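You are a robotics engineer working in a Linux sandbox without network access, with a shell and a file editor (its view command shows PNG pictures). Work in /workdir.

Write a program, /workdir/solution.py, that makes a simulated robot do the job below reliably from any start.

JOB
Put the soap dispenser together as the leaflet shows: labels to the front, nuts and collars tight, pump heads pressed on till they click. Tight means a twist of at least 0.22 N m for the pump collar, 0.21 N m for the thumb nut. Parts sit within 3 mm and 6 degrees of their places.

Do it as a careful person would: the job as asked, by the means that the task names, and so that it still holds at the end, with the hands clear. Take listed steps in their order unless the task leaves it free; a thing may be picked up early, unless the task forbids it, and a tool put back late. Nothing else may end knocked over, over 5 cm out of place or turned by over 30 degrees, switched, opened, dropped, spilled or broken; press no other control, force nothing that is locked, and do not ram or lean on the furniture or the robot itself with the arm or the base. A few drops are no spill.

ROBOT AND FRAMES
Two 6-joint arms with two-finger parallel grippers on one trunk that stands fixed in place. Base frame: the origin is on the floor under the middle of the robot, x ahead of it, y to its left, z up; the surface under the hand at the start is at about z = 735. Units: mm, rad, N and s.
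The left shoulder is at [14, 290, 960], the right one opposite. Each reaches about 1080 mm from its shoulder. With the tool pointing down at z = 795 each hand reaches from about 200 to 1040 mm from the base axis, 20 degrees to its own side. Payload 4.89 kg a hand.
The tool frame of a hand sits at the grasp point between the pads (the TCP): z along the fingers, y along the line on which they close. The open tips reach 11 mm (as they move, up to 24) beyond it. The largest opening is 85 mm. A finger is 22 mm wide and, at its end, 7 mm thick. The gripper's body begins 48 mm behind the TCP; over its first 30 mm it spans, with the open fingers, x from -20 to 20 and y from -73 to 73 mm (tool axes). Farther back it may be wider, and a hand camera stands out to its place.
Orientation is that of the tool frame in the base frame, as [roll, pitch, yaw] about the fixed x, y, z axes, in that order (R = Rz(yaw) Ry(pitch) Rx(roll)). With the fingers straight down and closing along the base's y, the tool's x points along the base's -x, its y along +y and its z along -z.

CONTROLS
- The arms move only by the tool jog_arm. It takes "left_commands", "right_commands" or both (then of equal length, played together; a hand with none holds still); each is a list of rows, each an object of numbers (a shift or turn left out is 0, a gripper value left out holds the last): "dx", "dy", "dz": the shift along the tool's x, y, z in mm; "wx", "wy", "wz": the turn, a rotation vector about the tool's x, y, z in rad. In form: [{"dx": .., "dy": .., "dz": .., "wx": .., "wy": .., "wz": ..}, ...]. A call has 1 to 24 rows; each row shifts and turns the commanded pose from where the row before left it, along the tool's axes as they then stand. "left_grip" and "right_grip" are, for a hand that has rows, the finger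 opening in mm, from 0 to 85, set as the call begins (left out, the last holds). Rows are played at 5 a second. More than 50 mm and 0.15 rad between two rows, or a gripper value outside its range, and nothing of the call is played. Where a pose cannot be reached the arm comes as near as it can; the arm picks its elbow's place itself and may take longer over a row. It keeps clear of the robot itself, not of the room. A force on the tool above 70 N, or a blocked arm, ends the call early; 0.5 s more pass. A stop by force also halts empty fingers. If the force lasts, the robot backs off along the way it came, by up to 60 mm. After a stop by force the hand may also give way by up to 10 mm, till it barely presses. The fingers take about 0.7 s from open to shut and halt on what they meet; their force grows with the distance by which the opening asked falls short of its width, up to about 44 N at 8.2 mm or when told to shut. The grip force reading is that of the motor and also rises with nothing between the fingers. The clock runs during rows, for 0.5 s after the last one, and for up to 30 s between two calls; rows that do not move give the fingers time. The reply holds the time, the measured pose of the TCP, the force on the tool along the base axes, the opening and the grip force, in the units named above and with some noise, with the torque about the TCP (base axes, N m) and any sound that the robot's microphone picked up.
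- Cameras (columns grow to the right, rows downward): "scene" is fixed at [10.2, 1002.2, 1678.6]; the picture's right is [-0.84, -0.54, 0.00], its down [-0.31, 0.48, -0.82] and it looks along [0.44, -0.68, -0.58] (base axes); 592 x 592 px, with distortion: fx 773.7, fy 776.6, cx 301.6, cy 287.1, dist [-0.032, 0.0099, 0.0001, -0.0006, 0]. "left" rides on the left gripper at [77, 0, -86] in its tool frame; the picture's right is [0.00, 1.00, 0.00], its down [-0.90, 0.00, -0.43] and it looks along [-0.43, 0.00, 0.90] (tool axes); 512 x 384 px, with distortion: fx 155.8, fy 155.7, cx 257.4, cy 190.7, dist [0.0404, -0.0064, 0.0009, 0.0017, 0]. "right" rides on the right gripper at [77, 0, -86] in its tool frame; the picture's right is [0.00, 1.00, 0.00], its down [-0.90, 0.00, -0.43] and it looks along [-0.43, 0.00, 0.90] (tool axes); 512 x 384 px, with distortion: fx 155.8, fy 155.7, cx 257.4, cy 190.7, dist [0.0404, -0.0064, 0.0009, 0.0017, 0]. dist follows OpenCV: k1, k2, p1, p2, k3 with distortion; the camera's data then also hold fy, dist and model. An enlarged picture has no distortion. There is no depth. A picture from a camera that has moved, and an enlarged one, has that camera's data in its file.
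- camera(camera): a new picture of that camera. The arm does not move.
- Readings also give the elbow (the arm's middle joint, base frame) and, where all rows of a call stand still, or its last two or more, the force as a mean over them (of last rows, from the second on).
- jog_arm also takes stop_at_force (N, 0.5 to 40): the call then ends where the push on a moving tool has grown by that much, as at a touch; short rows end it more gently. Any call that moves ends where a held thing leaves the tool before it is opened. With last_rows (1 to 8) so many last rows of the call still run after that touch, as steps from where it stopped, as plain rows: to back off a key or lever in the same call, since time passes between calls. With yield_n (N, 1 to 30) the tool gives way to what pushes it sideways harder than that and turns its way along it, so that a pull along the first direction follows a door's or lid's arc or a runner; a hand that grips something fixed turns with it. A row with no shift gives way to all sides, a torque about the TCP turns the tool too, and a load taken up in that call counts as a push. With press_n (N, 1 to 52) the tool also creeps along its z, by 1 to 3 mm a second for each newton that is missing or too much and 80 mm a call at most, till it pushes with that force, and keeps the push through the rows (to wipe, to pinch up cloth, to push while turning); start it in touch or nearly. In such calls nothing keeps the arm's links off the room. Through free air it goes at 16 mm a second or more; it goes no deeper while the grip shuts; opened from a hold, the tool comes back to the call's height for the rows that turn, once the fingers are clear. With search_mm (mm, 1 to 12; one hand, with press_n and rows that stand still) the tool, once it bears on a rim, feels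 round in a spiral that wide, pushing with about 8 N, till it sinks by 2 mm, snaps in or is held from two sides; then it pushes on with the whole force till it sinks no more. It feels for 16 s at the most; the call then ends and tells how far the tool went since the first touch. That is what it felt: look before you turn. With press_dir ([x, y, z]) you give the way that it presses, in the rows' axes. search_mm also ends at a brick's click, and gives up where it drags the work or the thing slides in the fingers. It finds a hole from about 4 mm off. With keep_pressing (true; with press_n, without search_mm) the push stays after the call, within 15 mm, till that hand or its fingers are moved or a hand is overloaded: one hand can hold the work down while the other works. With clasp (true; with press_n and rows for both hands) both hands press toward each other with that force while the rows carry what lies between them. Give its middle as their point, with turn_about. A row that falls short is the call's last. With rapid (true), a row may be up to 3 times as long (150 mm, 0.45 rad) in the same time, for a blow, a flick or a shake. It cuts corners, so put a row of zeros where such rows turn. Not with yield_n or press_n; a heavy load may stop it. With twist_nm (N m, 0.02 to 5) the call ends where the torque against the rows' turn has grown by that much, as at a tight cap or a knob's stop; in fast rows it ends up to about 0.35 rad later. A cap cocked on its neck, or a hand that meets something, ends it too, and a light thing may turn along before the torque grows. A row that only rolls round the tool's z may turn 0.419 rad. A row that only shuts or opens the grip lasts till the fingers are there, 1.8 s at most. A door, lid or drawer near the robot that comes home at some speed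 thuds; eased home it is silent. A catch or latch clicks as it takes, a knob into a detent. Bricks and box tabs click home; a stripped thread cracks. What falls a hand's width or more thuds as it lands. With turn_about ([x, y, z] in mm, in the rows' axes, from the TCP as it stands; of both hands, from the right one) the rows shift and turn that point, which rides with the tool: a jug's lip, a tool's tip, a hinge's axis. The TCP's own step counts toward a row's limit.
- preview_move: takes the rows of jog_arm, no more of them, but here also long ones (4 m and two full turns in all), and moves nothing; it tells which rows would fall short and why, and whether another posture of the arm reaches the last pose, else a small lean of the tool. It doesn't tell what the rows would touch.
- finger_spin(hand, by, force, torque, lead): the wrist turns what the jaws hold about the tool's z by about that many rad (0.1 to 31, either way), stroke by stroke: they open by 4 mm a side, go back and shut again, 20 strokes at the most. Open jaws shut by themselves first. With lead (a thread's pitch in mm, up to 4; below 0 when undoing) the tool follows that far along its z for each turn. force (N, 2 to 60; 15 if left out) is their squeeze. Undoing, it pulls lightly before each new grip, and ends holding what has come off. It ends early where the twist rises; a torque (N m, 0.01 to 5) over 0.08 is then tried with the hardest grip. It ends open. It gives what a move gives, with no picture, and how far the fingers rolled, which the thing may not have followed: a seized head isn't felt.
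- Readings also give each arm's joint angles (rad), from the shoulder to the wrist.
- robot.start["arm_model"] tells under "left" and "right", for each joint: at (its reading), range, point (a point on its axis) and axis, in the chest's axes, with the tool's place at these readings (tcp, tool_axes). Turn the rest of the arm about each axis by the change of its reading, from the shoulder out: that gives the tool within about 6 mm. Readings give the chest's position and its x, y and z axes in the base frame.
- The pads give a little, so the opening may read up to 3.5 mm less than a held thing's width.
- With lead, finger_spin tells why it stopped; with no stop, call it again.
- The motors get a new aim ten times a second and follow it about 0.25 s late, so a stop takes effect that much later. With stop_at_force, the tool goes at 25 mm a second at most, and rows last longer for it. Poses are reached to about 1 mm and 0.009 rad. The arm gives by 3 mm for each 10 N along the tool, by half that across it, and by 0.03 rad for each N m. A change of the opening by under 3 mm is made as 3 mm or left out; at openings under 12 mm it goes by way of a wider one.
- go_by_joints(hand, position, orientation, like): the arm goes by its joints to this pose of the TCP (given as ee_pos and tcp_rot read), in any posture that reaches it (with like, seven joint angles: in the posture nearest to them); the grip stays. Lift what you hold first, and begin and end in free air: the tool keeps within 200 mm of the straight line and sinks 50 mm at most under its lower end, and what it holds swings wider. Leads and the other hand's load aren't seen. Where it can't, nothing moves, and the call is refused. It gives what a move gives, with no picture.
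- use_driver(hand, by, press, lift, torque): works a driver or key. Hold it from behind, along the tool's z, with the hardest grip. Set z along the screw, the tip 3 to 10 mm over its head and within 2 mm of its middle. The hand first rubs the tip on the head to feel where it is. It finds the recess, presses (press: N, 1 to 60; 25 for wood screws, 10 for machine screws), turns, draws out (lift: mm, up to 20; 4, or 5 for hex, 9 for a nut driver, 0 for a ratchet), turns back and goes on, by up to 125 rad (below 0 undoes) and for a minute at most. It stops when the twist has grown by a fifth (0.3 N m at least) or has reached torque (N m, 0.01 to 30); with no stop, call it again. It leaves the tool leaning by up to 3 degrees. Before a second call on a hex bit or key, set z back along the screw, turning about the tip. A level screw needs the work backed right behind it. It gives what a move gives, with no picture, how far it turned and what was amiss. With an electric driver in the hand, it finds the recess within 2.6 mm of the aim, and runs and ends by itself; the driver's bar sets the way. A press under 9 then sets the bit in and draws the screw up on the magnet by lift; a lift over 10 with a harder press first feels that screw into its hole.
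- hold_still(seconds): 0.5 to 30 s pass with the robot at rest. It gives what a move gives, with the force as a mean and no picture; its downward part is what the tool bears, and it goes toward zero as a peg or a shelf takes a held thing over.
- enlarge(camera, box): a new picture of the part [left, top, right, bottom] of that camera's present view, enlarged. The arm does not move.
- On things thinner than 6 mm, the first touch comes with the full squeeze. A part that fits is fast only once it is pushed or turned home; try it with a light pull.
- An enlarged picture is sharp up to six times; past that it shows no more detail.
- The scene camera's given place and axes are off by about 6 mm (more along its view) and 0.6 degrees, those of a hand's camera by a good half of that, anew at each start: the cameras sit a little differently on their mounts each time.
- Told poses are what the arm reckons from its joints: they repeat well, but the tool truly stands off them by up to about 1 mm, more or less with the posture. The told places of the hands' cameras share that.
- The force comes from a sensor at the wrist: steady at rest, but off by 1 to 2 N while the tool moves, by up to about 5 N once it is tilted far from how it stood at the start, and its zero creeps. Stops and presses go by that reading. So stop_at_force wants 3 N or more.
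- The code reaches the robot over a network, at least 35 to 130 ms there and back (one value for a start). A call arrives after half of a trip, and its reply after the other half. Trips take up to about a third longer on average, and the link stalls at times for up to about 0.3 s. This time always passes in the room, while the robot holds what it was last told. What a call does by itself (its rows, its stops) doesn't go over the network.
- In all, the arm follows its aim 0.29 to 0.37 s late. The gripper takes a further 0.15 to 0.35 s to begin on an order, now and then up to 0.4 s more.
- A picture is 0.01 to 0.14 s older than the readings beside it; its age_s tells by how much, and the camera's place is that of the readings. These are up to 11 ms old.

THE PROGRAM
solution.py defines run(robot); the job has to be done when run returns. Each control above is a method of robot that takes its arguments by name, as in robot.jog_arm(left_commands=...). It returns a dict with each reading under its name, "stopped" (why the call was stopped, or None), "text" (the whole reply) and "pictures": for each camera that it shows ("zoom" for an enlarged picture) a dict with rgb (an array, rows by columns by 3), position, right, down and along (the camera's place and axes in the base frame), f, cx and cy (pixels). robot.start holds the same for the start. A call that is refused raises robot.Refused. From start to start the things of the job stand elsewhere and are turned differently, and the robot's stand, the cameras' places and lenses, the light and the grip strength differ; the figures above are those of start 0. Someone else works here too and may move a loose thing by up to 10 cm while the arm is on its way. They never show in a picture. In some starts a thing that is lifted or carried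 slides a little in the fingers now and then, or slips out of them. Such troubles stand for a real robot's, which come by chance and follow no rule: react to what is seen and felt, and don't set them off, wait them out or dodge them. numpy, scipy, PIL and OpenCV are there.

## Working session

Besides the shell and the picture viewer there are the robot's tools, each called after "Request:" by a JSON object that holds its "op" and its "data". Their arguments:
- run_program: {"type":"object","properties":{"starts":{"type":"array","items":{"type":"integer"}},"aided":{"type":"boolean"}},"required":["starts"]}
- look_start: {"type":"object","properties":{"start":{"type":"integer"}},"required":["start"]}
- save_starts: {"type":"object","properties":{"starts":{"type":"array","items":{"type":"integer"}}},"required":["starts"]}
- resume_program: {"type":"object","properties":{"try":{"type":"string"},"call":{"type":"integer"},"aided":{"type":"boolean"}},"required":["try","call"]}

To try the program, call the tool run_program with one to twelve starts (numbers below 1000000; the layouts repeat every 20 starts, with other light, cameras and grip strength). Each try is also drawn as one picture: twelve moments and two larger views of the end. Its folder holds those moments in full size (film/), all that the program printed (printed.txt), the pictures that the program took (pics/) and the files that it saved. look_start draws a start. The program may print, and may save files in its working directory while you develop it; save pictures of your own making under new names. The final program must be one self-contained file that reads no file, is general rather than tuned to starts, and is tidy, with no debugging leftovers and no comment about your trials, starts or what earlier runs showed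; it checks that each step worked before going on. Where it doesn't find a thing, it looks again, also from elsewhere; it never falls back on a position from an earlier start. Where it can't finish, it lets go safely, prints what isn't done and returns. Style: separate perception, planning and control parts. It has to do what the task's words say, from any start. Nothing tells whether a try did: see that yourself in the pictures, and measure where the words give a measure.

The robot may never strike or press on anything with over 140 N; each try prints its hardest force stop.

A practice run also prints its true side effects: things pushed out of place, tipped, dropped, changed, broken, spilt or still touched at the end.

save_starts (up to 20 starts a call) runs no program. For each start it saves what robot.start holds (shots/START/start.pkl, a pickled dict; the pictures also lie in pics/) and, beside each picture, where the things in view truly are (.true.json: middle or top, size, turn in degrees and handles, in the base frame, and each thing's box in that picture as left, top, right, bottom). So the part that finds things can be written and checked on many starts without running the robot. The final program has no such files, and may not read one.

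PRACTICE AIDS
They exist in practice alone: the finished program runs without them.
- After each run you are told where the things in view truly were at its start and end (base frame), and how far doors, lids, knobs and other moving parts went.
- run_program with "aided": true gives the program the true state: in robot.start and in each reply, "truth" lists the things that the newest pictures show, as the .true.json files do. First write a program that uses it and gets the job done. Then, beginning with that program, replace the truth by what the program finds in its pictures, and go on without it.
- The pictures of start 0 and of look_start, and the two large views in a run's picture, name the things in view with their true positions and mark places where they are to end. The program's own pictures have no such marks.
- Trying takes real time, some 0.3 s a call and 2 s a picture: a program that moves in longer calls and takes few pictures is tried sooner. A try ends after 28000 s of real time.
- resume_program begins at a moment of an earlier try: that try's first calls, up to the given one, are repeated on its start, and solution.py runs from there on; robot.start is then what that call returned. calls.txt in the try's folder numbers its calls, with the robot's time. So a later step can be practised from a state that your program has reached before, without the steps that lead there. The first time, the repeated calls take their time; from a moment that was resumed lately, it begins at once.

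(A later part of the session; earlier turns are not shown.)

```bash
cd /workdir && sed -n '205,262p;296,332p;400,422p' runs/016_start5/printed.txt | cut -c1-150 | sed 's/the force on the tool changed.*/f/; s/the torque grew.*/t/'
```

```text
MOUNT #176 ('bottle', (78, 0, 12)) (696.1 -92.0 759.0 yaw -89.6 tilt 0.0) real 430
    #177 t318 l n16  p[695.6, -92.9, 975.2] F[0.0, 0.1, -0.4] Mz-0.02 w23.9 g32  
  inhand bottle 40 score 0.51 was 0.52 [ 0.59  0.04 -0.88] [ 0.06 -0.14  0.04] TRUE d[ 0.67 -0.08 -0.  ] yaw -90.0 tilt 0
  near stand [41, 42] score 0.60 (695.7 -14.0 747.0 yaw -89.5 tilt 0.0) moved [ 0.14 -0.05  0.  ] 0.1 TRUE d[ 0.29  0.08 -0.  ] yaw -90.0 tilt 0
    #181 t320 l n1  p[696.0, -92.6, 975.3] F[0.0, 0.0, -0.6] Mz-0.01 w23.9 g31  
    #182 t322 l n4  p[696.6, -92.4, 927.3] F[-0.1, -0.4, -0.4] Mz0.00 w23.9 g32  
    #183 t323 l n1  p[696.5, -92.4, 927.5] F[0.0, -0.5, -0.6] Mz0.01 w23.9 g31  
    #184 t326 l n12 {'force': 6.0} p[696.2, -92.5, 893.7] F[-0.1, -0.3, 1.9] Mz-0.01 w23.9 g31  
    #185 t327 l n1 {'grip': 36.0} p[696.2, -92.6, 894.7] F[0.1, -0.5, -0.3] Mz-0.01 w35.9 g0  
    #186 t328 l n1 {'grip': 36.0} p[696.2, -92.6, 894.7] F[-0.1, -0.4, -0.2] Mz-0.01 w35.9 g0  
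    #187 t330 l n3  p[696.1, -92.3, 945.3] F[0.0, -0.2, -0.4] Mz-0.02 w35.9 g0  
  near bottle [43] score 0.53 (696.0 -92.6 759.0 yaw -90.1 tilt 0.0) moved [-0.4  -0.53  0.  ] 0.6 TRUE d[-0.01  0.57 -0.5 ] yaw -90.0 tilt 0
FIND_FRONT #188 lock bar real 458
PICK #188 lock bar left w40 tilt 0 real 458
    #189 t332 l n8 {'grip': 52.0} p[550.1, -15.4, 824.5] F[0.2, -0.4, -0.1] Mz-0.04 w52.0 g0  
  near lock bar [44] score 0.77 (550.9 -14.8 757.0 yaw 90.4 tilt 0.0) moved [-0.11  0.54 -0.  ] 0.1 TRUE d[ 0.12 -0.24 -0.5 ] yaw -90.0 tilt 0
    #191 t334 l n2  p[550.2, -15.5, 815.2] F[0.2, -0.4, 0.0] Mz0.00 w52.0 g0  
    #192 t335 l n1  p[551.2, -14.6, 812.9] F[-0.1, -0.4, 0.0] Mz-0.01 w52.0 g0  
    #193 t337 l n8 {'force': 8} p[550.6, -14.0, 772.6] F[-0.2, -0.4, 0.0] Mz-0.02 w52.0 g0  
    #194 t339 l n1 {'grip': 30.0} p[550.6, -14.0, 772.7] F[-0.8, -0.7, 2.5] Mz0.07 w40.0 g34  
    #195 t340 l n3  p[550.6, -14.4, 815.6] F[0.0, 0.0, -2.0] Mz-0.01 w40.0 g34  
MOUNT #195 ('lock bar', (0, 0, 117.7)) (695.7 -14.0 871.2 yaw 90.5 tilt 0.0) real 472
    #196 t342 l n8  p[585.6, -12.9, 964.8] F[0.2, 0.0, -1.7] Mz-0.03 w40.0 g34  
  inhand lock bar 45 score 0.87 was 0.83 [ 0.21 -0.05 -0.21] [-0.02 -0.58 -0.19] TRUE d[ 0.34 -0.38 -0.6 ] yaw -89.0 tilt 1
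  near stand [46, 47] score 0.59 (695.9 -13.9 747.0 yaw -89.5 tilt 0.0) moved [0.15 0.12 0.  ] 0.0 TRUE d[ 0.13 -0.04 -0.  ] yaw -90.0 tilt 0
    #200 t345 l n4  p[695.6, -12.9, 964.9] F[0.1, -0.2, -1.3] Mz-0.01 w40.0 g33  
    #201 t347 l n4  p[695.3, -12.9, 917.2] F[-0.3, -0.2, -1.6] Mz0.00 w40.0 g34  
    #202 t348 l n1  p[696.9, -13.0, 918.0] F[-0.1, -0.3, -1.3] Mz-0.01 w40.0 g34  
    #203 t350 l n11 {'force': 6.0} p[697.0, -12.9, 898.0] F[-0.8, -0.2, -1.4] Mz-0.03 w40.0 g33 STOP f
    #204 t351 l n2  p[696.4, -12.6, 900.5] F[-0.2, 0.1, -1.8] Mz-0.04 w40.0 g33  
    #205 t353 l n6 {'force': 9.0} p[696.5, -12.5, 896.2] F[-0.4, 0.0, -0.9] Mz-0.02 w40.0 g34 STOP f
    #206 t354 l n2  p[695.7, -13.2, 898.6] F[-0.2, 0.1, -1.8] Mz-0.02 w40.0 g34  
    #207 t356 l n5 {'force': 9.0} p[695.7, -13.1, 886.3] F[0.0, -1.2, 3.2] Mz-0.05 w40.0 g34  
    #208 t357 l n1 {'grip': 52.0} p[695.6, -12.9, 886.3] F[0.0, -0.2, -0.1] Mz-0.02 w52.0 g0  
    #209 t358 l n1 {'grip': 52.0} p[695.7, -13.0, 886.4] F[-0.2, -0.2, -0.1] Mz-0.03 w52.0 g0  
    #210 t360 l n3  p[695.4, -13.2, 936.3] F[0.0, -0.1, -0.2] Mz-0.05 w52.0 g0  
  near lock bar [48] score 0.87 (695.4 -13.8 864.7 yaw 90.6 tilt 0.0) moved [-0.47  0.07  0.  ] 0.1 TRUE d[ 0.61 -0.16 -0.2 ] yaw -89.0 tilt 0
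FIND_FRONT #211 thumb nut real 512
FIND_FRONT #211 thumb nut real 512
PICK #211 thumb nut left w28 tilt 0 real 512
    #212 t364 l n16 {'grip': 40.0} p[561.4, 236.6, 823.7] F[-0.1, 0.0, -0.2] Mz-0.02 w40.0 g0  
  near thumb nut [49] score 0.82 (562.3 235.8 747.0 yaw 0.0 tilt 0.0) moved [ 0.15 -0.48  0.  ] 0.0 
    #214 t365 l n2  p[562.2, 235.8, 813.7] F[0.0, -0.4, -0.1] Mz-0.01 w40.0 g0  
    #215 t366 l n1  p[562.2, 235.9, 812.7] F[-0.5, -0.1, -0.2] Mz-0.02 w40.0 g0  
    #216 t369 l n9 {'force': 8} p[562.3, 235.7, 773.3] F[-0.2, -0.3, 0.0] Mz-0.01 w40.0 g0  
    #217 t370 l n1 {'grip': 18.0} p[562.3, 235.8, 773.3] F[-0.2, -0.1, 0.0] Mz0.00 w28.1 g33  
    #218 t372 l n3  p[562.0, 235.7, 803.3] F[-0.1, -0.5, -1.4] Mz-0.04 w28.1 g33  
MOUNT #218 ('thumb nut', (-135, 0, 122.7)) (694.7 121.1 869.7 yaw -74.5 tilt 0.0) real 528
    #219 t376 l n16  p[693.7, 121.3, 962.8] F[-0.1, 0.3, -0.5] Mz-0.04 w28.1 g33  
  inhand thumb nut 50 score 0.74 was 0.45 [-0.89  0.04  0.25] [ 0.04 -2.88 -0.  ] 
  near stand [51, 52] score 0.69 (695.9 -14.1 747.0 yaw -89.6 tilt 0.0) moved [ 0.   -0.19 -0.  ] 0.0 TRUE d[ 0.13  0.15 -0.  ] yaw -90.0 tilt 0
    #223 t378 l n1  p[693.6, 121.5, 962.8] F[0.0, 0.2, -0.7] Mz-0.02 w28.1 g33  
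    #224 t380 l n4  p[693.8, 121.2, 915.2] F[-0.2, 0.0, -0.8] Mz-0.03 w28.1 g33  
    #225 t380 l n1  p[695.0, 121.2, 914.9] F[-0.4, -0.1, -0.9] Mz0.00 w28.1 g33  
    #226 t382 l n5 {'force': 6.0} p[694.7, 121.0, 903.4] F[-0.2, -0.2, 0.2] Mz-0.02 w28.1 g33 STOP f
    #227 t384 l n1 {'grip': 40.0} p[694.7, 121.0, 903.4] F[-0.1, -0.2, 0.1] Mz-0.02 w40.0 g0  
    #228 t385 l n1 {'grip': 40.0} p[694.7, 121.0, 903.4] F[-0.1, -0.4, -0.1] Mz-0.01 w40.0 g0  
    #229 t386 l n3  p[694.6, 121.2, 953.5] F[-0.2, -0.3, -0.3] Mz-0.03 w40.0 g0  
    #262 t480 l n17  p[695.2, 120.6, 896.2] F[-0.2, 0.2, -0.3] Mz-0.01 w40.3 g0  
    #263 t481 l n1 {'grip': 18.0} p[695.2, 120.7, 896.3] F[0.0, 1.2, 0.0] Mz-0.02 w28.1 g30  
    #264 t484 l n12 {'nm': 0.2} p[695.0, 121.7, 895.1] F[1.6, 1.8, 0.1] Mz0.02 w28.1 g30  
    #265 t487 l n10 {'nm': 0.2} p[695.2, 121.3, 894.9] F[1.5, 2.1, -0.1] Mz0.00 w28.1 g30  
    #266 t488 l n1 {'grip': 40.0} p[694.6, 120.4, 895.2] F[-0.3, 0.5, 0.3] Mz-0.02 w39.5 g0  
    #267 t494 l n24  p[694.5, 120.5, 895.5] F[-0.8, 0.5, 0.0] Mz-0.02 w39.5 g0  
    #268 t498 l n17  p[694.6, 120.7, 895.0] F[-0.5, 0.5, 0.0] Mz-0.02 w39.5 g0  
    #269 t499 l n1 {'grip': 18.0} p[694.8, 121.0, 894.9] F[0.4, 1.8, 0.0] Mz-0.03 w27.6 g32  
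    #270 t506 l n24 {'nm': 0.2} p[695.0, 121.1, 894.4] F[-1.0, -0.2, -0.4] Mz-0.04 w27.6 g31  
    #271 t510 l n24 {'nm': 0.2} p[694.9, 120.9, 893.6] F[-2.0, 0.5, -0.9] Mz-0.20 w27.3 g31 STOP t
    #272 t512 l n1 {'nm': 1} p[694.9, 120.9, 893.6] F[-0.1, 0.7, 1.5] Mz0.15 w27.3 g31  
    #273 t513 l n1 {'nm': 1} p[694.9, 120.9, 893.5] F[-0.6, 0.6, 2.7] Mz0.31 w27.3 g31  
    #274 t514 l n1 {'nm': 1} p[694.9, 120.9, 893.4] F[-0.7, 0.8, 2.4] Mz0.33 w26.8 g31  
    #275 t515 l n1 {'grip': 40.0} p[694.5, 121.0, 893.0] F[-0.6, 0.4, -0.2] Mz-0.01 w40.0 g0  
    #276 t516 l n1 {'grip': 40.0} p[694.5, 121.0, 893.0] F[-0.9, 0.4, 0.2] Mz-0.01 w40.0 g0  
    #277 t517 l n2  p[694.8, 121.1, 943.0] F[-0.2, 0.7, -0.3] Mz-0.03 w40.0 g0  
   final height 0.45381583669552583
  near stand [57, 58] score 0.78 (695.4 -14.2 747.0 yaw -89.7 tilt 0.0) moved [-0.05  0.02 -0.  ] 0.0 TRUE d[ 0.64  0.27 -0.  ] yaw -90.0 tilt 0
  near thumb nut [59] score 0.89 (694.6 120.8 869.7 yaw -74.7 tilt 0.0) moved [-0.01 -0.1   0.  ] 0.0 
FIND_FRONT #279 thumb nut real 829
PICK #279 thumb nut left w28 tilt 0 real 830
    #280 t523 l n18 {'grip': 40.0} p[545.7, 323.9, 822.4] F[-0.9, 0.3, -0.5] Mz-0.01 w40.0 g0  
  near thumb nut [60] score 0.83 (548.0 321.3 747.0 yaw 0.0 tilt 0.0) moved [-0.41 -3.62  0.  ] 0.0 
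    #282 t524 l n2  p[547.9, 320.9, 813.8] F[-0.6, 0.0, -0.4] Mz-0.01 w40.0 g0  
    #283 t525 l n1  p[548.7, 321.4, 812.8] F[-0.6, 0.0, -0.4] Mz0.00 w40.0 g0  
    #284 t528 l n9 {'force': 8} p[548.2, 321.2, 773.3] F[-0.4, 0.3, 0.1] Mz-0.03 w40.0 g0  
    #285 t529 l n1 {'grip': 18.0} p[548.2, 321.2, 773.2] F[-0.4, 0.5, 0.2] Mz-0.02 w17.9 g0  
    #286 t530 l n1 {'grip': 40.0} p[548.2, 321.2, 773.2] F[-0.3, 0.2, 0.0] Mz-0.03 w40.0 g0  
    #287 t532 l n2  p[548.2, 320.9, 823.9] F[-0.2, 0.6, -0.5] Mz-0.03 w40.0 g0  
Trying again: the fingers didn't get hold of the thumb nut.
FIND_FRONT #287 thumb nut real 840
PICK #287 thumb nut left w28 tilt 0 real 840
    #288 t532 l n1 {'grip': 40.0} p[548.2, 320.9, 823.6] F[-0.6, 0.7, -0.3] Mz-0.03 w40.0 g0  
  near thumb nut [61] score 0.04 (542.6 309.7 747.0 yaw 0.0 tilt 0.0) moved [ -5.47 -11.64  -0.  ] 0.0 
Trying again: the thumb nut isn't where it should be.
SEARCH #289 thumb nut real 841
    #290 t536 l n13 {'grip': 85.0} p[537.8, 302.8, 987.2] F[-0.6, 0.6, -0.1] Mz-0.03 w85.3 g0  
    #353 t701 l n24 {'nm': 0.2} p[696.3, -149.5, 894.4] F[0.0, 0.2, -0.1] Mz-0.25 w28.1 g30 STOP t
    #354 t702 l n1 {'nm': 1} p[696.3, -149.5, 894.3] F[-0.6, 0.2, 0.1] Mz0.27 w28.1 g31  
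    #355 t703 l n1 {'nm': 1} p[696.3, -149.5, 893.9] F[-0.6, 0.8, -0.3] Mz0.21 w28.1 g31  
    #356 t705 l n1 {'nm': 1} p[696.3, -149.5, 893.5] F[0.0, 0.0, -0.2] Mz0.14 w28.1 g30  
    #357 t707 l n1 {'nm': 1} p[696.2, -149.6, 893.4] F[-1.3, 0.7, -1.9] Mz0.07 w27.6 g30  
    #358 t708 l n1 {'nm': 1} p[696.1, -149.7, 893.4] F[-1.6, 0.7, -3.1] Mz0.13 w27.6 g30  
    #359 t709 l n1 {'nm': 1} p[695.9, -149.9, 893.5] F[-3.4, -0.6, -4.2] Mz0.12 w27.3 g36  
    #360 t710 l n1 {'nm': 1} p[696.0, -149.7, 893.5] F[-4.1, 0.0, -3.0] Mz0.26 w27.3 g36  
    #361 t711 l n1 {'nm': 1} p[696.0, -149.7, 893.5] F[-2.0, 0.4, -3.2] Mz0.33 w26.8 g36  
    #362 t712 l n1 {'nm': 1} p[696.0, -149.7, 893.5] F[-1.6, 1.0, -2.8] Mz0.41 w27.3 g35  
    #363 t714 l n1 {'grip': 40.0} p[695.9, -149.6, 894.6] F[0.1, 0.4, 0.1] Mz-0.01 w40.0 g0  
    #364 t715 l n1 {'grip': 40.0} p[695.9, -149.5, 894.8] F[-0.1, 0.3, 0.1] Mz-0.01 w40.0 g0  
    #365 t716 l n2  p[696.0, -149.7, 943.6] F[-0.3, -0.2, -0.7] Mz-0.04 w40.0 g0  
   final height 0.40288874168834354
  near stand [74, 75] score 0.66 (695.8 -13.8 747.0 yaw -89.7 tilt 0.0) moved [ 0.28 -0.29  0.  ] 0.3 TRUE d[ 0.18 -0.14 -0.  ] yaw -90.0 tilt 0
  near thumb nut [76] score 0.74 (696.3 -149.1 869.7 yaw -74.9 tilt 0.0) moved [-0.18  0.05  0.  ] 0.0 
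FIND_FRONT #367 dip pump real 1232
FIND_FRONT #367 dip pump real 1232
FIND_FRONT #367 dip pump real 1232
PICK #367 dip pump right w14 tilt 0 real 1232
    #368 t724 l n24  p[368.7, 281.5, 1078.9] F[-0.3, 0.1, 0.2] Mz-0.01 w40.0 g0  
Giving up: row 3 steps farther than a row can; nothing moved.
    #369 t724 r n1  p[330.2, -344.8, 1080.8] F[0.4, -0.4, -0.1] Mz-0.01 w58.0 g0  
```

```bash
cd /workdir && sed -n '446,468p;520,574p;695,737p;783,800p' runs/016_start101/printed.txt | cut -c1-160 | sed 's/the force on the tool changed.*/f/; s/the torque grew.*/t/'; sed -n '126,143p' runs/016_start104/printed.txt | cut -c1-160
```

```text
    #390 t805 r n16 {'grip': 26.0} p[839.2, -205.2, 947.2] F[0.9, -0.7, 0.1] Mz0.00 w25.9 g0  
  near dip pump [74] score 0.75 (839.6 -206.9 751.0 yaw -90.1 tilt 0.0) moved [-0.38 -0.08 -0.  ] 0.0 TRUE d[ 0.44 -0.15  0.  ] yaw -90.0 tilt 0
    #392 t806 r n2  p[839.2, -204.9, 937.3] F[0.7, -0.2, 0.4] Mz0.00 w25.9 g0  
    #393 t808 r n1  p[839.2, -207.3, 937.2] F[-0.3, 0.0, -0.1] Mz-0.01 w25.9 g0  
    #394 t810 r n8 {'force': 8} p[839.5, -207.1, 897.7] F[0.3, -0.1, 0.8] Mz-0.01 w25.9 g0  
    #395 t811 r n1 {'grip': 4.0} p[839.5, -207.1, 897.7] F[-0.2, -0.3, 0.5] Mz-0.01 w13.9 g35  
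    #396 t814 r n9  p[839.7, -207.0, 1031.8] F[0.1, -0.6, -0.7] Mz-0.02 w13.9 g36  
MOUNT #396 ('dip pump', (-78, 0, 26.5)) (747.6 -49.2 773.5 yaw -73.4 tilt 0.0) real 1303
    #397 t816 r n9  p[747.0, -48.6, 1088.6] F[0.7, -0.7, -0.2] Mz-0.02 w13.9 g36  
  inhand dip pump 75 score 0.43 was 0.39 [-1.39  0.04  2.64] [-0.13  0.82  0.  ] TRUE d[ 0.22 -0.38  0.1 ] yaw -73.0 tilt 0
  near stand [76, 77] score 0.72 (745.4 28.4 747.0 yaw 91.7 tilt 0.0) moved [ 0.32 -0.26  0.  ] 0.2 TRUE d[-0.38 -0.51 -0.01] yaw 92.0 tilt 0
  near bottle [78] score 0.81 (747.8 -50.1 759.0 yaw 92.2 tilt 0.0) moved [-0.34 -0.62  0.  ] 0.7 TRUE d[ 0.19  0.11 -0.51] yaw 92.0 tilt 0
    #401 t820 r n1  p[747.9, -49.5, 1088.3] F[0.1, -0.9, -0.3] Mz-0.01 w13.9 g36  
    #402 t821 r n4  p[747.8, -50.1, 1042.3] F[0.3, -0.2, 0.5] Mz0.00 w13.9 g36  
    #403 t822 r n1  p[747.8, -50.1, 1042.0] F[0.4, -0.3, 0.1] Mz0.01 w13.9 g35  
    #404 t828 r n24 {'force': 6.0} p[747.7, -49.8, 969.5] F[-0.2, -1.0, 0.6] Mz0.01 w13.9 g35  
    #405 t832 r n18 {'force': 6.0} p[747.3, -50.6, 920.6] F[0.4, -0.2, 0.8] Mz-0.01 w13.9 g36 STOP f
    #406 t834 r n1 {'grip': 26.0} p[747.3, -50.5, 920.6] F[0.5, -0.4, 0.0] Mz-0.01 w26.4 g0  
    #407 t834 r n1 {'grip': 26.0} p[747.3, -50.5, 920.6] F[0.1, -0.2, 0.5] Mz-0.01 w26.4 g0  
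    #408 t836 r n3  p[747.1, -50.4, 970.6] F[0.6, 0.0, -0.7] Mz-0.02 w26.4 g0  
  near dip pump [79] score 0.63 (747.4 -50.5 773.5 yaw -73.4 tilt 0.0) moved [-0.38 -0.43  0.  ] 0.0 TRUE d[ 0.57 -0.45  0.49] yaw -73.0 tilt 0
FIND_FRONT #409 dip pump real 1338
FIND_FRONT #409 dip pump real 1338
  near pump collar [92] score 0.54 (745.5 232.0 747.0 yaw -0.0 tilt 0.0) moved [-0.19  0.85 -0.  ] 0.0 TRUE d[-0.5 -1.  -0. ] yaw -90.0 tilt 0
    #453 t918 l n2  p[745.5, 231.6, 813.3] F[0.1, -0.6, 0.9] Mz0.01 w46.0 g0  
    #454 t919 l n1  p[745.5, 231.6, 813.3] F[0.2, -0.5, 0.8] Mz0.02 w46.0 g0  
    #455 t921 l n9 {'force': 8} p[745.2, 231.6, 774.0] F[0.3, -0.2, 0.5] Mz0.03 w46.0 g0  
    #456 t924 l n1 {'grip': 24.0} p[745.2, 231.6, 773.9] F[0.4, -0.4, 0.6] Mz0.03 w32.4 g42  
    #457 t925 l n4  p[744.8, 231.7, 822.3] F[0.8, -0.8, -0.5] Mz0.00 w32.4 g41  
MOUNT #457 ('pump collar', (-78, 0, 131)) (747.7 -50.7 878.0 yaw -88.2 tilt 0.0) real 1468
    #458 t930 l n18  p[746.0, -52.1, 988.5] F[0.7, 0.2, 0.2] Mz0.01 w32.4 g41  
  inhand pump collar 93 score 0.64 was 0.60 [ 0.13  0.21 -0.73] [ 0.14 -0.61  0.  ] TRUE d[-0.34 -0.58  0.4 ] yaw -178.0 tilt 0
  near stand [94, 95] score 0.64 (746.0 29.0 747.0 yaw 91.8 tilt 0.0) moved [0.43 0.87 0.  ] 0.0 TRUE d[-0.97 -1.2  -0.01] yaw 92.0 tilt 0
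  near dip pump [96] score 0.67 (748.3 -49.9 773.5 yaw -73.4 tilt 0.0) moved [ 0.19 -0.06  0.  ] 0.0 TRUE d[-0.27 -1.09  0.49] yaw -73.0 tilt 0
    #462 t933 l n1  p[748.6, -49.2, 989.5] F[0.4, -0.3, 0.4] Mz0.01 w32.4 g41  
    #463 t935 l n4  p[748.3, -49.3, 942.3] F[0.5, -0.6, 0.3] Mz0.02 w32.4 g41  
    #464 t936 l n1  p[748.4, -49.3, 942.5] F[0.3, -0.6, 0.3] Mz0.02 w32.4 g42  
    #465 t939 l n11 {'force': 6.0} p[747.7, -49.4, 913.5] F[-0.9, -0.1, 5.8] Mz0.03 w32.4 g41  
    #466 t940 l n1 {'grip': 46.0} p[747.7, -49.4, 913.5] F[0.3, 0.0, 0.1] Mz0.02 w45.6 g0  
    #467 t941 l n1 {'grip': 46.0} p[747.7, -49.4, 913.4] F[0.5, 0.0, 0.3] Mz0.02 w45.6 g0  
    #468 t943 l n3  p[748.1, -49.5, 963.3] F[0.3, -0.3, -0.5] Mz0.01 w45.6 g0  
  near pump collar [97] score 0.72 (748.1 -49.8 886.7 yaw -88.2 tilt 0.0) moved [-0.14  0.14  0.  ] 0.0 TRUE d[-1.13 -0.21  0.29] yaw -178.0 tilt 0
SCREW #469 pump collar real 1499
    #470 t948 l n24 {'grip': 46.0} p[748.2, -49.4, 963.3] F[0.7, -0.1, -0.1] Mz0.01 w45.6 g0  
    #471 t949 l n1 {'grip': 46.0} p[748.2, -49.4, 963.3] F[0.6, -0.1, 0.2] Mz0.01 w45.6 g0  
  near stand [98, 99] score 0.66 (745.6 29.3 747.0 yaw 91.7 tilt 0.0) moved [-0.38  0.23  0.  ] 0.1 TRUE d[-0.59 -1.42 -0.01] yaw 92.0 tilt 0
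  near pump collar [100] score 0.77 (747.6 -49.1 886.7 yaw -88.3 tilt 0.0) moved [-0.02  0.41  0.  ] 0.0 TRUE d[-0.58 -0.86  0.29] yaw -178.0 tilt 0
    #474 t953 l n2  p[747.5, -49.1, 952.8] F[0.4, 0.0, 0.9] Mz0.04 w45.6 g0  
    #475 t954 l n1  p[747.5, -49.1, 952.7] F[0.6, 0.1, 0.8] Mz0.03 w45.6 g0  
    #476 t956 l n8 {'force': 8} p[747.5, -49.1, 912.7] F[0.7, -0.5, 0.5] Mz0.02 w45.6 g0  
    #477 t958 l n1 {'grip': 24.0} p[747.5, -49.1, 912.9] F[0.6, -0.5, 0.4] Mz0.03 w32.9 g34  
    #478 t961 l n14 {'nm': 0.2} p[747.1, -49.4, 910.4] F[-0.4, -1.4, 0.7] Mz0.05 w32.9 g34  
    #479 t963 l n1 {'grip': 46.0} p[747.3, -48.2, 910.3] F[0.1, -0.7, 0.3] Mz0.02 w45.6 g0  
    #480 t968 l n24  p[747.2, -48.5, 910.3] F[0.1, -0.5, 0.1] Mz0.00 w45.6 g0  
    #481 t972 l n16  p[747.3, -48.5, 910.2] F[0.9, -0.2, 0.2] Mz0.01 w45.6 g0  
    #482 t974 l n1 {'grip': 24.0} p[747.3, -48.5, 910.3] F[0.8, -0.3, 0.5] Mz0.02 w33.6 g36  
    #483 t977 l n14 {'nm': 0.2} p[747.3, -48.8, 907.7] F[0.0, -1.1, 1.2] Mz0.05 w33.6 g36  
    #484 t979 l n1 {'grip': 46.0} p[747.3, -48.9, 907.6] F[0.6, -0.7, 0.3] Mz0.02 w46.4 g0  
    #485 t984 l n24  p[747.1, -48.8, 907.7] F[0.9, -0.3, 0.6] Mz0.02 w46.4 g0  
    #486 t988 l n16  p[747.2, -48.7, 907.5] F[0.5, -0.6, -0.1] Mz0.02 w46.4 g0  
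    #487 t990 l n1 {'grip': 24.0} p[747.2, -48.7, 907.5] F[0.7, -0.6, 0.2] Mz0.02 w33.1 g42  
    #488 t994 l n13 {'nm': 0.2} p[747.5, -48.9, 905.1] F[-0.5, -1.6, 2.6] Mz0.05 w33.1 g42  
    #489 t996 l n7 {'nm': 0.2} p[747.3, -48.8, 904.7] F[-0.3, -1.8, 0.7] Mz0.05 w33.1 g42  
    #490 t997 l n1 {'grip': 46.0} p[747.4, -48.6, 904.8] F[0.4, -0.4, 0.2] Mz0.03 w46.4 g0  
    #491 t1003 l n24  p[747.3, -48.5, 904.6] F[0.8, -0.4, 0.8] Mz0.01 w46.4 g0  
    #492 t1007 l n16  p[747.3, -48.4, 904.4] F[0.5, -0.2, 0.7] Mz0.02 w46.4 g0  
    #493 t1009 l n1 {'grip': 24.0} p[747.3, -48.4, 904.4] F[0.8, -0.3, 0.5] Mz0.01 w32.4 g41  
    #494 t1014 l n24 {'nm': 0.2} p[748.4, -49.0, 903.7] F[0.4, -0.5, 0.6] Mz-0.41 w32.4 g41 STOP t
    #495 t1015 l n1 {'nm': 1} p[748.4, -49.0, 903.5] F[0.4, 0.0, 0.3] Mz0.01 w32.4 g41  
    #496 t1016 l n1 {'nm': 1} p[748.6, -49.0, 903.3] F[0.6, -0.9, 0.4] Mz0.59 w32.4 g41  
    #497 t1017 l n1 {'nm': 1} p[748.6, -49.1, 903.3] F[0.2, -0.4, 0.5] Mz0.67 w32.4 g42  
    #498 t1019 l n1 {'grip': 46.0} p[748.7, -49.1, 903.4] F[0.5, -0.3, 0.4] Mz0.00 w45.6 g0  
    #499 t1020 l n1 {'grip': 46.0} p[748.6, -49.1, 903.4] F[0.2, -0.6, 0.2] Mz0.01 w45.6 g0  
    #500 t1021 l n2  p[747.8, -48.6, 954.3] F[0.8, -0.5, 0.1] Mz0.00 w45.6 g0  
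   final height 0.17378719381315477
  near stand [101, 102] score 0.63 (746.0 29.2 747.0 yaw 91.7 tilt 0.0) moved [ 0.37 -0.1   0.  ] 0.0 TRUE d[-0.96 -1.32 -0.01] yaw 92.0 tilt 0
  near pump collar [103] score 0.70 (747.9 -49.4 878.0 yaw -88.3 tilt 0.0) moved [-0.05 -0.12 -0.  ] 0.0 TRUE d[-0.92 -0.63 -0.02] yaw 170.0 tilt 0
FIND_FRONT #502 pump collar real 1668
    #607 t1245 l n14  p[327.8, 342.4, 1079.2] F[0.8, -1.0, 0.8] Mz0.00 w45.6 g0  
    #608 t1249 r n17 {'grip': 38.0} p[752.6, -204.7, 827.5] F[0.2, 0.2, 0.2] Mz0.01 w38.4 g0  
  near pump head [128] score 0.76 (754.6 -206.6 747.0 yaw -89.9 tilt 0.0) moved [-0.38  0.69 -0.  ] 0.6 TRUE d[-0.24 -0.39 -0.5 ] yaw -90.0 tilt 0
    #610 t1251 r n2  p[754.9, -207.5, 816.6] F[0.2, -0.1, -0.3] Mz0.02 w38.4 g0  
    #611 t1252 r n1  p[754.3, -205.9, 816.6] F[0.5, -0.5, -0.3] Mz0.02 w38.4 g0  
    #612 t1254 r n9 {'force': 8} p[754.2, -206.1, 777.4] F[0.2, -0.5, 0.3] Mz0.02 w38.4 g0  
    #613 t1256 r n1 {'grip': 16.0} p[754.9, -206.4, 777.6] F[0.3, -0.3, 0.0] Mz0.00 w25.6 g36  
    #614 t1257 r n2  p[754.9, -206.4, 804.5] F[0.1, -0.4, -1.1] Mz0.01 w25.6 g35  
MOUNT #614 ('pump head', (-78, 0, 169)) (747.6 -50.1 916.0 yaw 91.6 tilt 0.0) real 2131
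    #615 t1263 r n24  p[749.6, -84.1, 1009.0] F[0.4, -1.3, -0.4] Mz0.01 w25.6 g36  
    #616 t1265 r n6  p[748.1, -50.8, 1008.2] F[0.3, -1.0, -0.8] Mz0.02 w25.6 g36  
  inhand pump head 129 score 0.81 was 0.76 [-0.71 -0.05  1.2 ] [-0.06 -0.58 -0.48] TRUE d[ 0.34 -0.4  -0.14] yaw 91.0 tilt 0
  near stand [130, 131] score 0.63 (745.0 28.6 747.0 yaw 91.8 tilt 0.0) moved [-0.59 -0.26 -0.  ] 0.2 TRUE d[ 0.   -0.8  -0.03] yaw 92.0 tilt 0
  near dip pump [132] score 0.65 (747.5 -50.0 773.5 yaw -73.4 tilt 0.0) moved [0.15 0.27 0.  ] 0.0 TRUE d[-0.49  0.04  0.48] yaw -75.0 tilt 0
    #620 t1268 r n1  p[748.1, -50.9, 1008.3] F[0.2, -0.2, -0.5] Mz0.02 w25.6 g36  
    #621 t1270 r n4  p[748.1, -50.8, 961.6] F[0.3, -0.1, 0.3] Mz0.03 w25.6 g36  
    #622 t1271 r n1  p[747.5, -49.5, 961.8] F[0.1, -0.9, 0.1] Mz0.03 w25.6 g36  
    #623 t1273 r n6 {'force': 15} p[747.7, -49.6, 951.8] F[-1.7, -0.9, 11.8] Mz0.03 w25.6 g36  
  SHORT (746.5 -49.1 945.6 yaw -28.1 tilt 180.0) (747.7 -49.6 951.8 yaw -28.4 tilt 179.7) ["right joints allow a turn about the tool's z of: [5.236, -0.698]"] [
    #624 t1274 r n1 {'grip': 38.0} p[747.7, -49.5, 951.8] F[0.2, -0.3, -0.2] Mz0.02 w37.9 g0  
    #625 t1276 r n1 {'grip': 38.0} p[747.7, -49.5, 951.8] F[0.2, -0.2, -0.5] Mz0.02 w37.9 g0  
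    #626 t1277 r n3  p[747.5, -49.5, 1002.1] F[0.6, -0.5, -0.6] Mz0.01 w37.9 g0  
  near pump head [133] score 0.81 (747.3 -49.8 920.0 yaw 92.1 tilt 0.0) moved [-0.23  0.22  0.  ] 0.3 TRUE d[0.41 0.24 1.48] yaw 92.0 tilt 1
PRESS #627 pump head real 2163
    #628 t1279 r n1 {'grip': 50.0} p[747.4, -50.7, 1017.2] F[0.0, -0.1, -1.3] Mz0.01 w49.9 g0  
  near stand [134, 135] score 0.63 (745.0 28.6 747.0 yaw 91.8 tilt 0.0) moved [-0.01 -0.06 -0.  ] 0.0 TRUE d[ 0.01 -0.74 -0.02] yaw 92.0 tilt 0
  near pump head [136] score 0.82 (747.2 -49.8 920.0 yaw 92.1 tilt 0.0) moved [-0.01  0.11  0.  ] 0.0 TRUE d[0.43 0.18 1.5 ] yaw 92.0 tilt 1
    #631 t1283 r n1 {'grip': 0.0} p[747.4, -50.8, 1017.2] F[0.0, -0.9, -0.9] Mz0.00 w0.0 g34  
    #632 t1284 r n4  p[747.4, -50.5, 977.8] F[-0.2, -0.4, 0.2] Mz0.02 w0.0 g34  
    #633 t1285 r n1  p[748.0, -49.8, 976.6] F[0.0, -0.7, -0.2] Mz0.02 w0.0 g33  
    #634 t1288 r n9 {'force': 10} p[748.6, -49.5, 968.3] F[0.5, -0.9, 0.8] Mz0.02 w0.0 g32 STOP f
    #635 t1289 r n2  p[748.5, -49.6, 968.3] F[0.5, -0.1, 5.8] Mz0.02 w0.0 g32  
    #636 t1290 r n2  p[748.7, -49.4, 968.2] F[-0.1, -0.5, 10.9] Mz0.02 w0.0 g32  
    #637 t1291 r n2  p[748.2, -49.7, 967.4] F[0.0, 0.4, 16.0] Mz0.03 w0.0 g32  
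    #638 t1292 r n2  p[748.6, -49.2, 966.5] F[-1.0, -0.5, 19.5] Mz0.01 w0.0 g32  
    #639 t1294 r n2  p[748.4, -49.7, 962.8] F[-0.2, 0.1, 18.0] Mz0.03 w0.0 g31  ['heard: snap']
    #640 t1295 r n3  p[749.4, -49.9, 966.9] F[0.6, -0.7, -0.3] Mz0.02 w0.0 g33  
    #641 t1297 r n2 {'grip': 50.0} p[747.8, -50.6, 1016.8] F[-0.2, -0.7, -0.1] Mz0.02 w49.9 g0  
  near stand [137, 138] score 0.62 (744.9 28.4 747.0 yaw 91.8 tilt 0.0) moved [-0.11 -0.18 -0.  ] 0.0 TRUE d[ 0.12 -0.56 -0.02] yaw 92.0 tilt 0
  near pump head [139] score 0.83 (747.9 -50.1 915.9 yaw 92.1 tilt 0.0) moved [ 0.79 -0.21 -0.  ] 0.0 TRUE d[-0.27  0.5  -0.44] yaw 92.0 tilt 0
FIND_FRONT #643 pump head real 2208
FIND_FRONT #643 pump head real 2208
PICK #643 pump head right w26 tilt 0 real 2208
  near pump head [152] score 0.81 (763.8 -338.1 747.0 yaw -23.4 tilt 0.0) moved [-0.05 -0.1  -0.  ] 0.0 TRUE d[  5.24 303.22 168.5 ] yaw 92.0 tilt 0
    #685 t1366 r n2  p[763.7, -339.4, 817.1] F[-0.6, -0.1, -0.2] Mz0.03 w38.4 g0  
    #686 t1367 r n1  p[763.9, -338.6, 817.0] F[-0.4, 0.1, -0.3] Mz0.03 w38.4 g0  
    #687 t1370 r n8 {'force': 8} p[763.5, -338.6, 776.9] F[0.7, 0.2, -0.6] Mz0.03 w38.4 g0  
    #688 t1372 r n1 {'grip': 16.0} p[763.4, -338.6, 776.9] F[0.2, 0.1, -0.2] Mz0.03 w25.6 g42  
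    #689 t1373 r n2  p[763.9, -338.5, 803.6] F[0.7, -0.3, -0.9] Mz0.02 w25.6 g41  
MOUNT #689 ('pump head', (78, 0, 169)) (740.6 103.6 913.9 yaw 91.7 tilt 0.0) real 2327
    #690 t1379 r n23  p[742.5, 102.3, 1004.9] F[0.3, -0.2, -0.6] Mz0.01 w25.6 g41  
  inhand pump head 153 score 0.82 was 0.73 [-0.64 -0.23  1.25] [-0.07 -0.3   0.  ] TRUE d[  3.63 -73.93 -59.56] yaw 93.0 tilt 1
  near stand [154, 155] score 0.23 (740.3 28.5 747.0 yaw 92.1 tilt 0.0) moved [-3.14 -0.31  0.  ] 0.4 TRUE d[ 4.28 -0.7   0.85] yaw 92.0 tilt 0
    #694 t1387 r n24  p[721.8, 30.2, 1072.4] F[-0.1, 0.2, -0.6] Mz0.02 w25.6 g41  
  near stand [156] score 0.24 (752.1 23.9 747.0 yaw 91.1 tilt 0.0) moved [ 8.65 -4.97  0.  ] 0.6 TRUE d[-7.52  4.05  0.85] yaw 92.0 tilt 0
    #696 t1391 r n10  p[735.7, 6.6, 1074.2] F[-0.3, -0.1, -0.8] Mz0.03 w25.6 g41  
  near stand [157] score 0.36 (751.4 23.8 747.0 yaw 91.4 tilt 0.0) moved [ 7.97 -5.03  0.  ] 0.3 TRUE d[-6.83  4.08  0.85] yaw 92.0 tilt 0
    #698 t1396 r n17  p[735.5, 52.1, 1074.4] F[0.8, -0.9, -0.5] Mz0.03 w25.6 g41  
  near stand [158] score 0.32 (750.8 35.1 747.0 yaw 91.1 tilt 0.0) moved [7.38 6.23 0.  ] 0.6 TRUE d[-6.24 -7.15  0.85] yaw 92.0 tilt 0
Trying again: the stand can't be made out.
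SET_DOWN #699 (578.8 30.6 735.0 yaw -30.0 tilt 0.0) real 2363
    #99 t194 r n4  p[659.1, -39.7, 811.1] F[0.3, 0.3, -0.1] Mz0.02 w45.8 g40  
    #100 t196 r n1  p[659.7, -39.2, 810.9] F[-0.1, 0.1, -0.3] Mz0.02 w45.8 g40  
    #101 t197 r n6 {'force': 6.0} p[659.6, -38.8, 796.3] F[-1.1, 0.6, 3.2] Mz-0.02 w45.8 g39  
    #102 t199 r n1 {'grip': 58.0} p[659.6, -38.8, 796.3] F[0.2, 0.2, -0.1] Mz0.01 w57.7 g0  
    #103 t200 r n1 {'grip': 58.0} p[659.6, -38.8, 796.3] F[0.3, 0.2, -0.1] Mz0.01 w57.7 g0  
    #104 t201 r n3  p[660.0, -38.4, 846.9] F[0.5, 0.2, 0.0] Mz-0.01 w57.7 g0  
  near name tag [20] score 0.74 (664.2 -39.1 759.0 yaw -91.4 tilt 0.0) moved [ 0.66 -0.16 -0.  ] 0.1 TRUE d[-0.21  0.12 -0.  ] yaw -91.0 tilt 0
FIND_FRONT #105 green bottle real 265
    #106 t205 r n16  p[329.2, -345.1, 1080.5] F[0.4, 0.0, 0.1] Mz-0.02 w57.7 g0  
    #107 t211 l n24 {'grip': 85.0} p[780.1, 306.2, 957.7] F[0.0, -0.2, 0.2] Mz0.01 w85.0 g0  
  near bottle [21] score 0.53 (786.3 302.0 747.0 yaw 39.4 tilt 0.0) moved [-0.67 -0.2   0.  ] 0.7 TRUE d[-0.27  0.02 -0.5 ] yaw 39.0 tilt 0
    #109 t212 l n1 {'grip': 85.0} p[779.2, 305.6, 957.5] F[0.0, 0.3, 0.3] Mz0.00 w85.0 g0  
  near bottle [22] score 0.53 (786.4 302.0 747.0 yaw 39.4 tilt 0.0) moved [0.11 0.03 0.  ] 0.1 TRUE d[-0.37 -0.   -0.5 ] yaw 39.0 tilt 0
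    #111 t214 l n1 {'grip': 85.0} p[779.1, 305.6, 957.5] F[-0.1, 0.2, 0.3] Mz0.01 w85.0 g0  
  near bottle [23] score 0.55 (786.4 301.9 747.0 yaw 39.3 tilt 0.0) moved [ 0.03 -0.13  0.  ] 0.1 TRUE d[-0.41  0.13 -0.5 ] yaw 39.0 tilt 0
    #113 t215 l n1 {'grip': 85.0} p[779.1, 305.6, 957.5] F[0.1, 0.2, 0.2] Mz0.01 w85.0 g0  
  near bottle [24] score 0.55 (786.5 301.9 747.0 yaw 39.4 tilt 0.0) moved [ 0.08 -0.01  0.  ] 0.1 TRUE d[-0.48  0.14 -0.5 ] yaw 39.0 tilt 0
Trying again: the front of the green bottle can't be made out.
```

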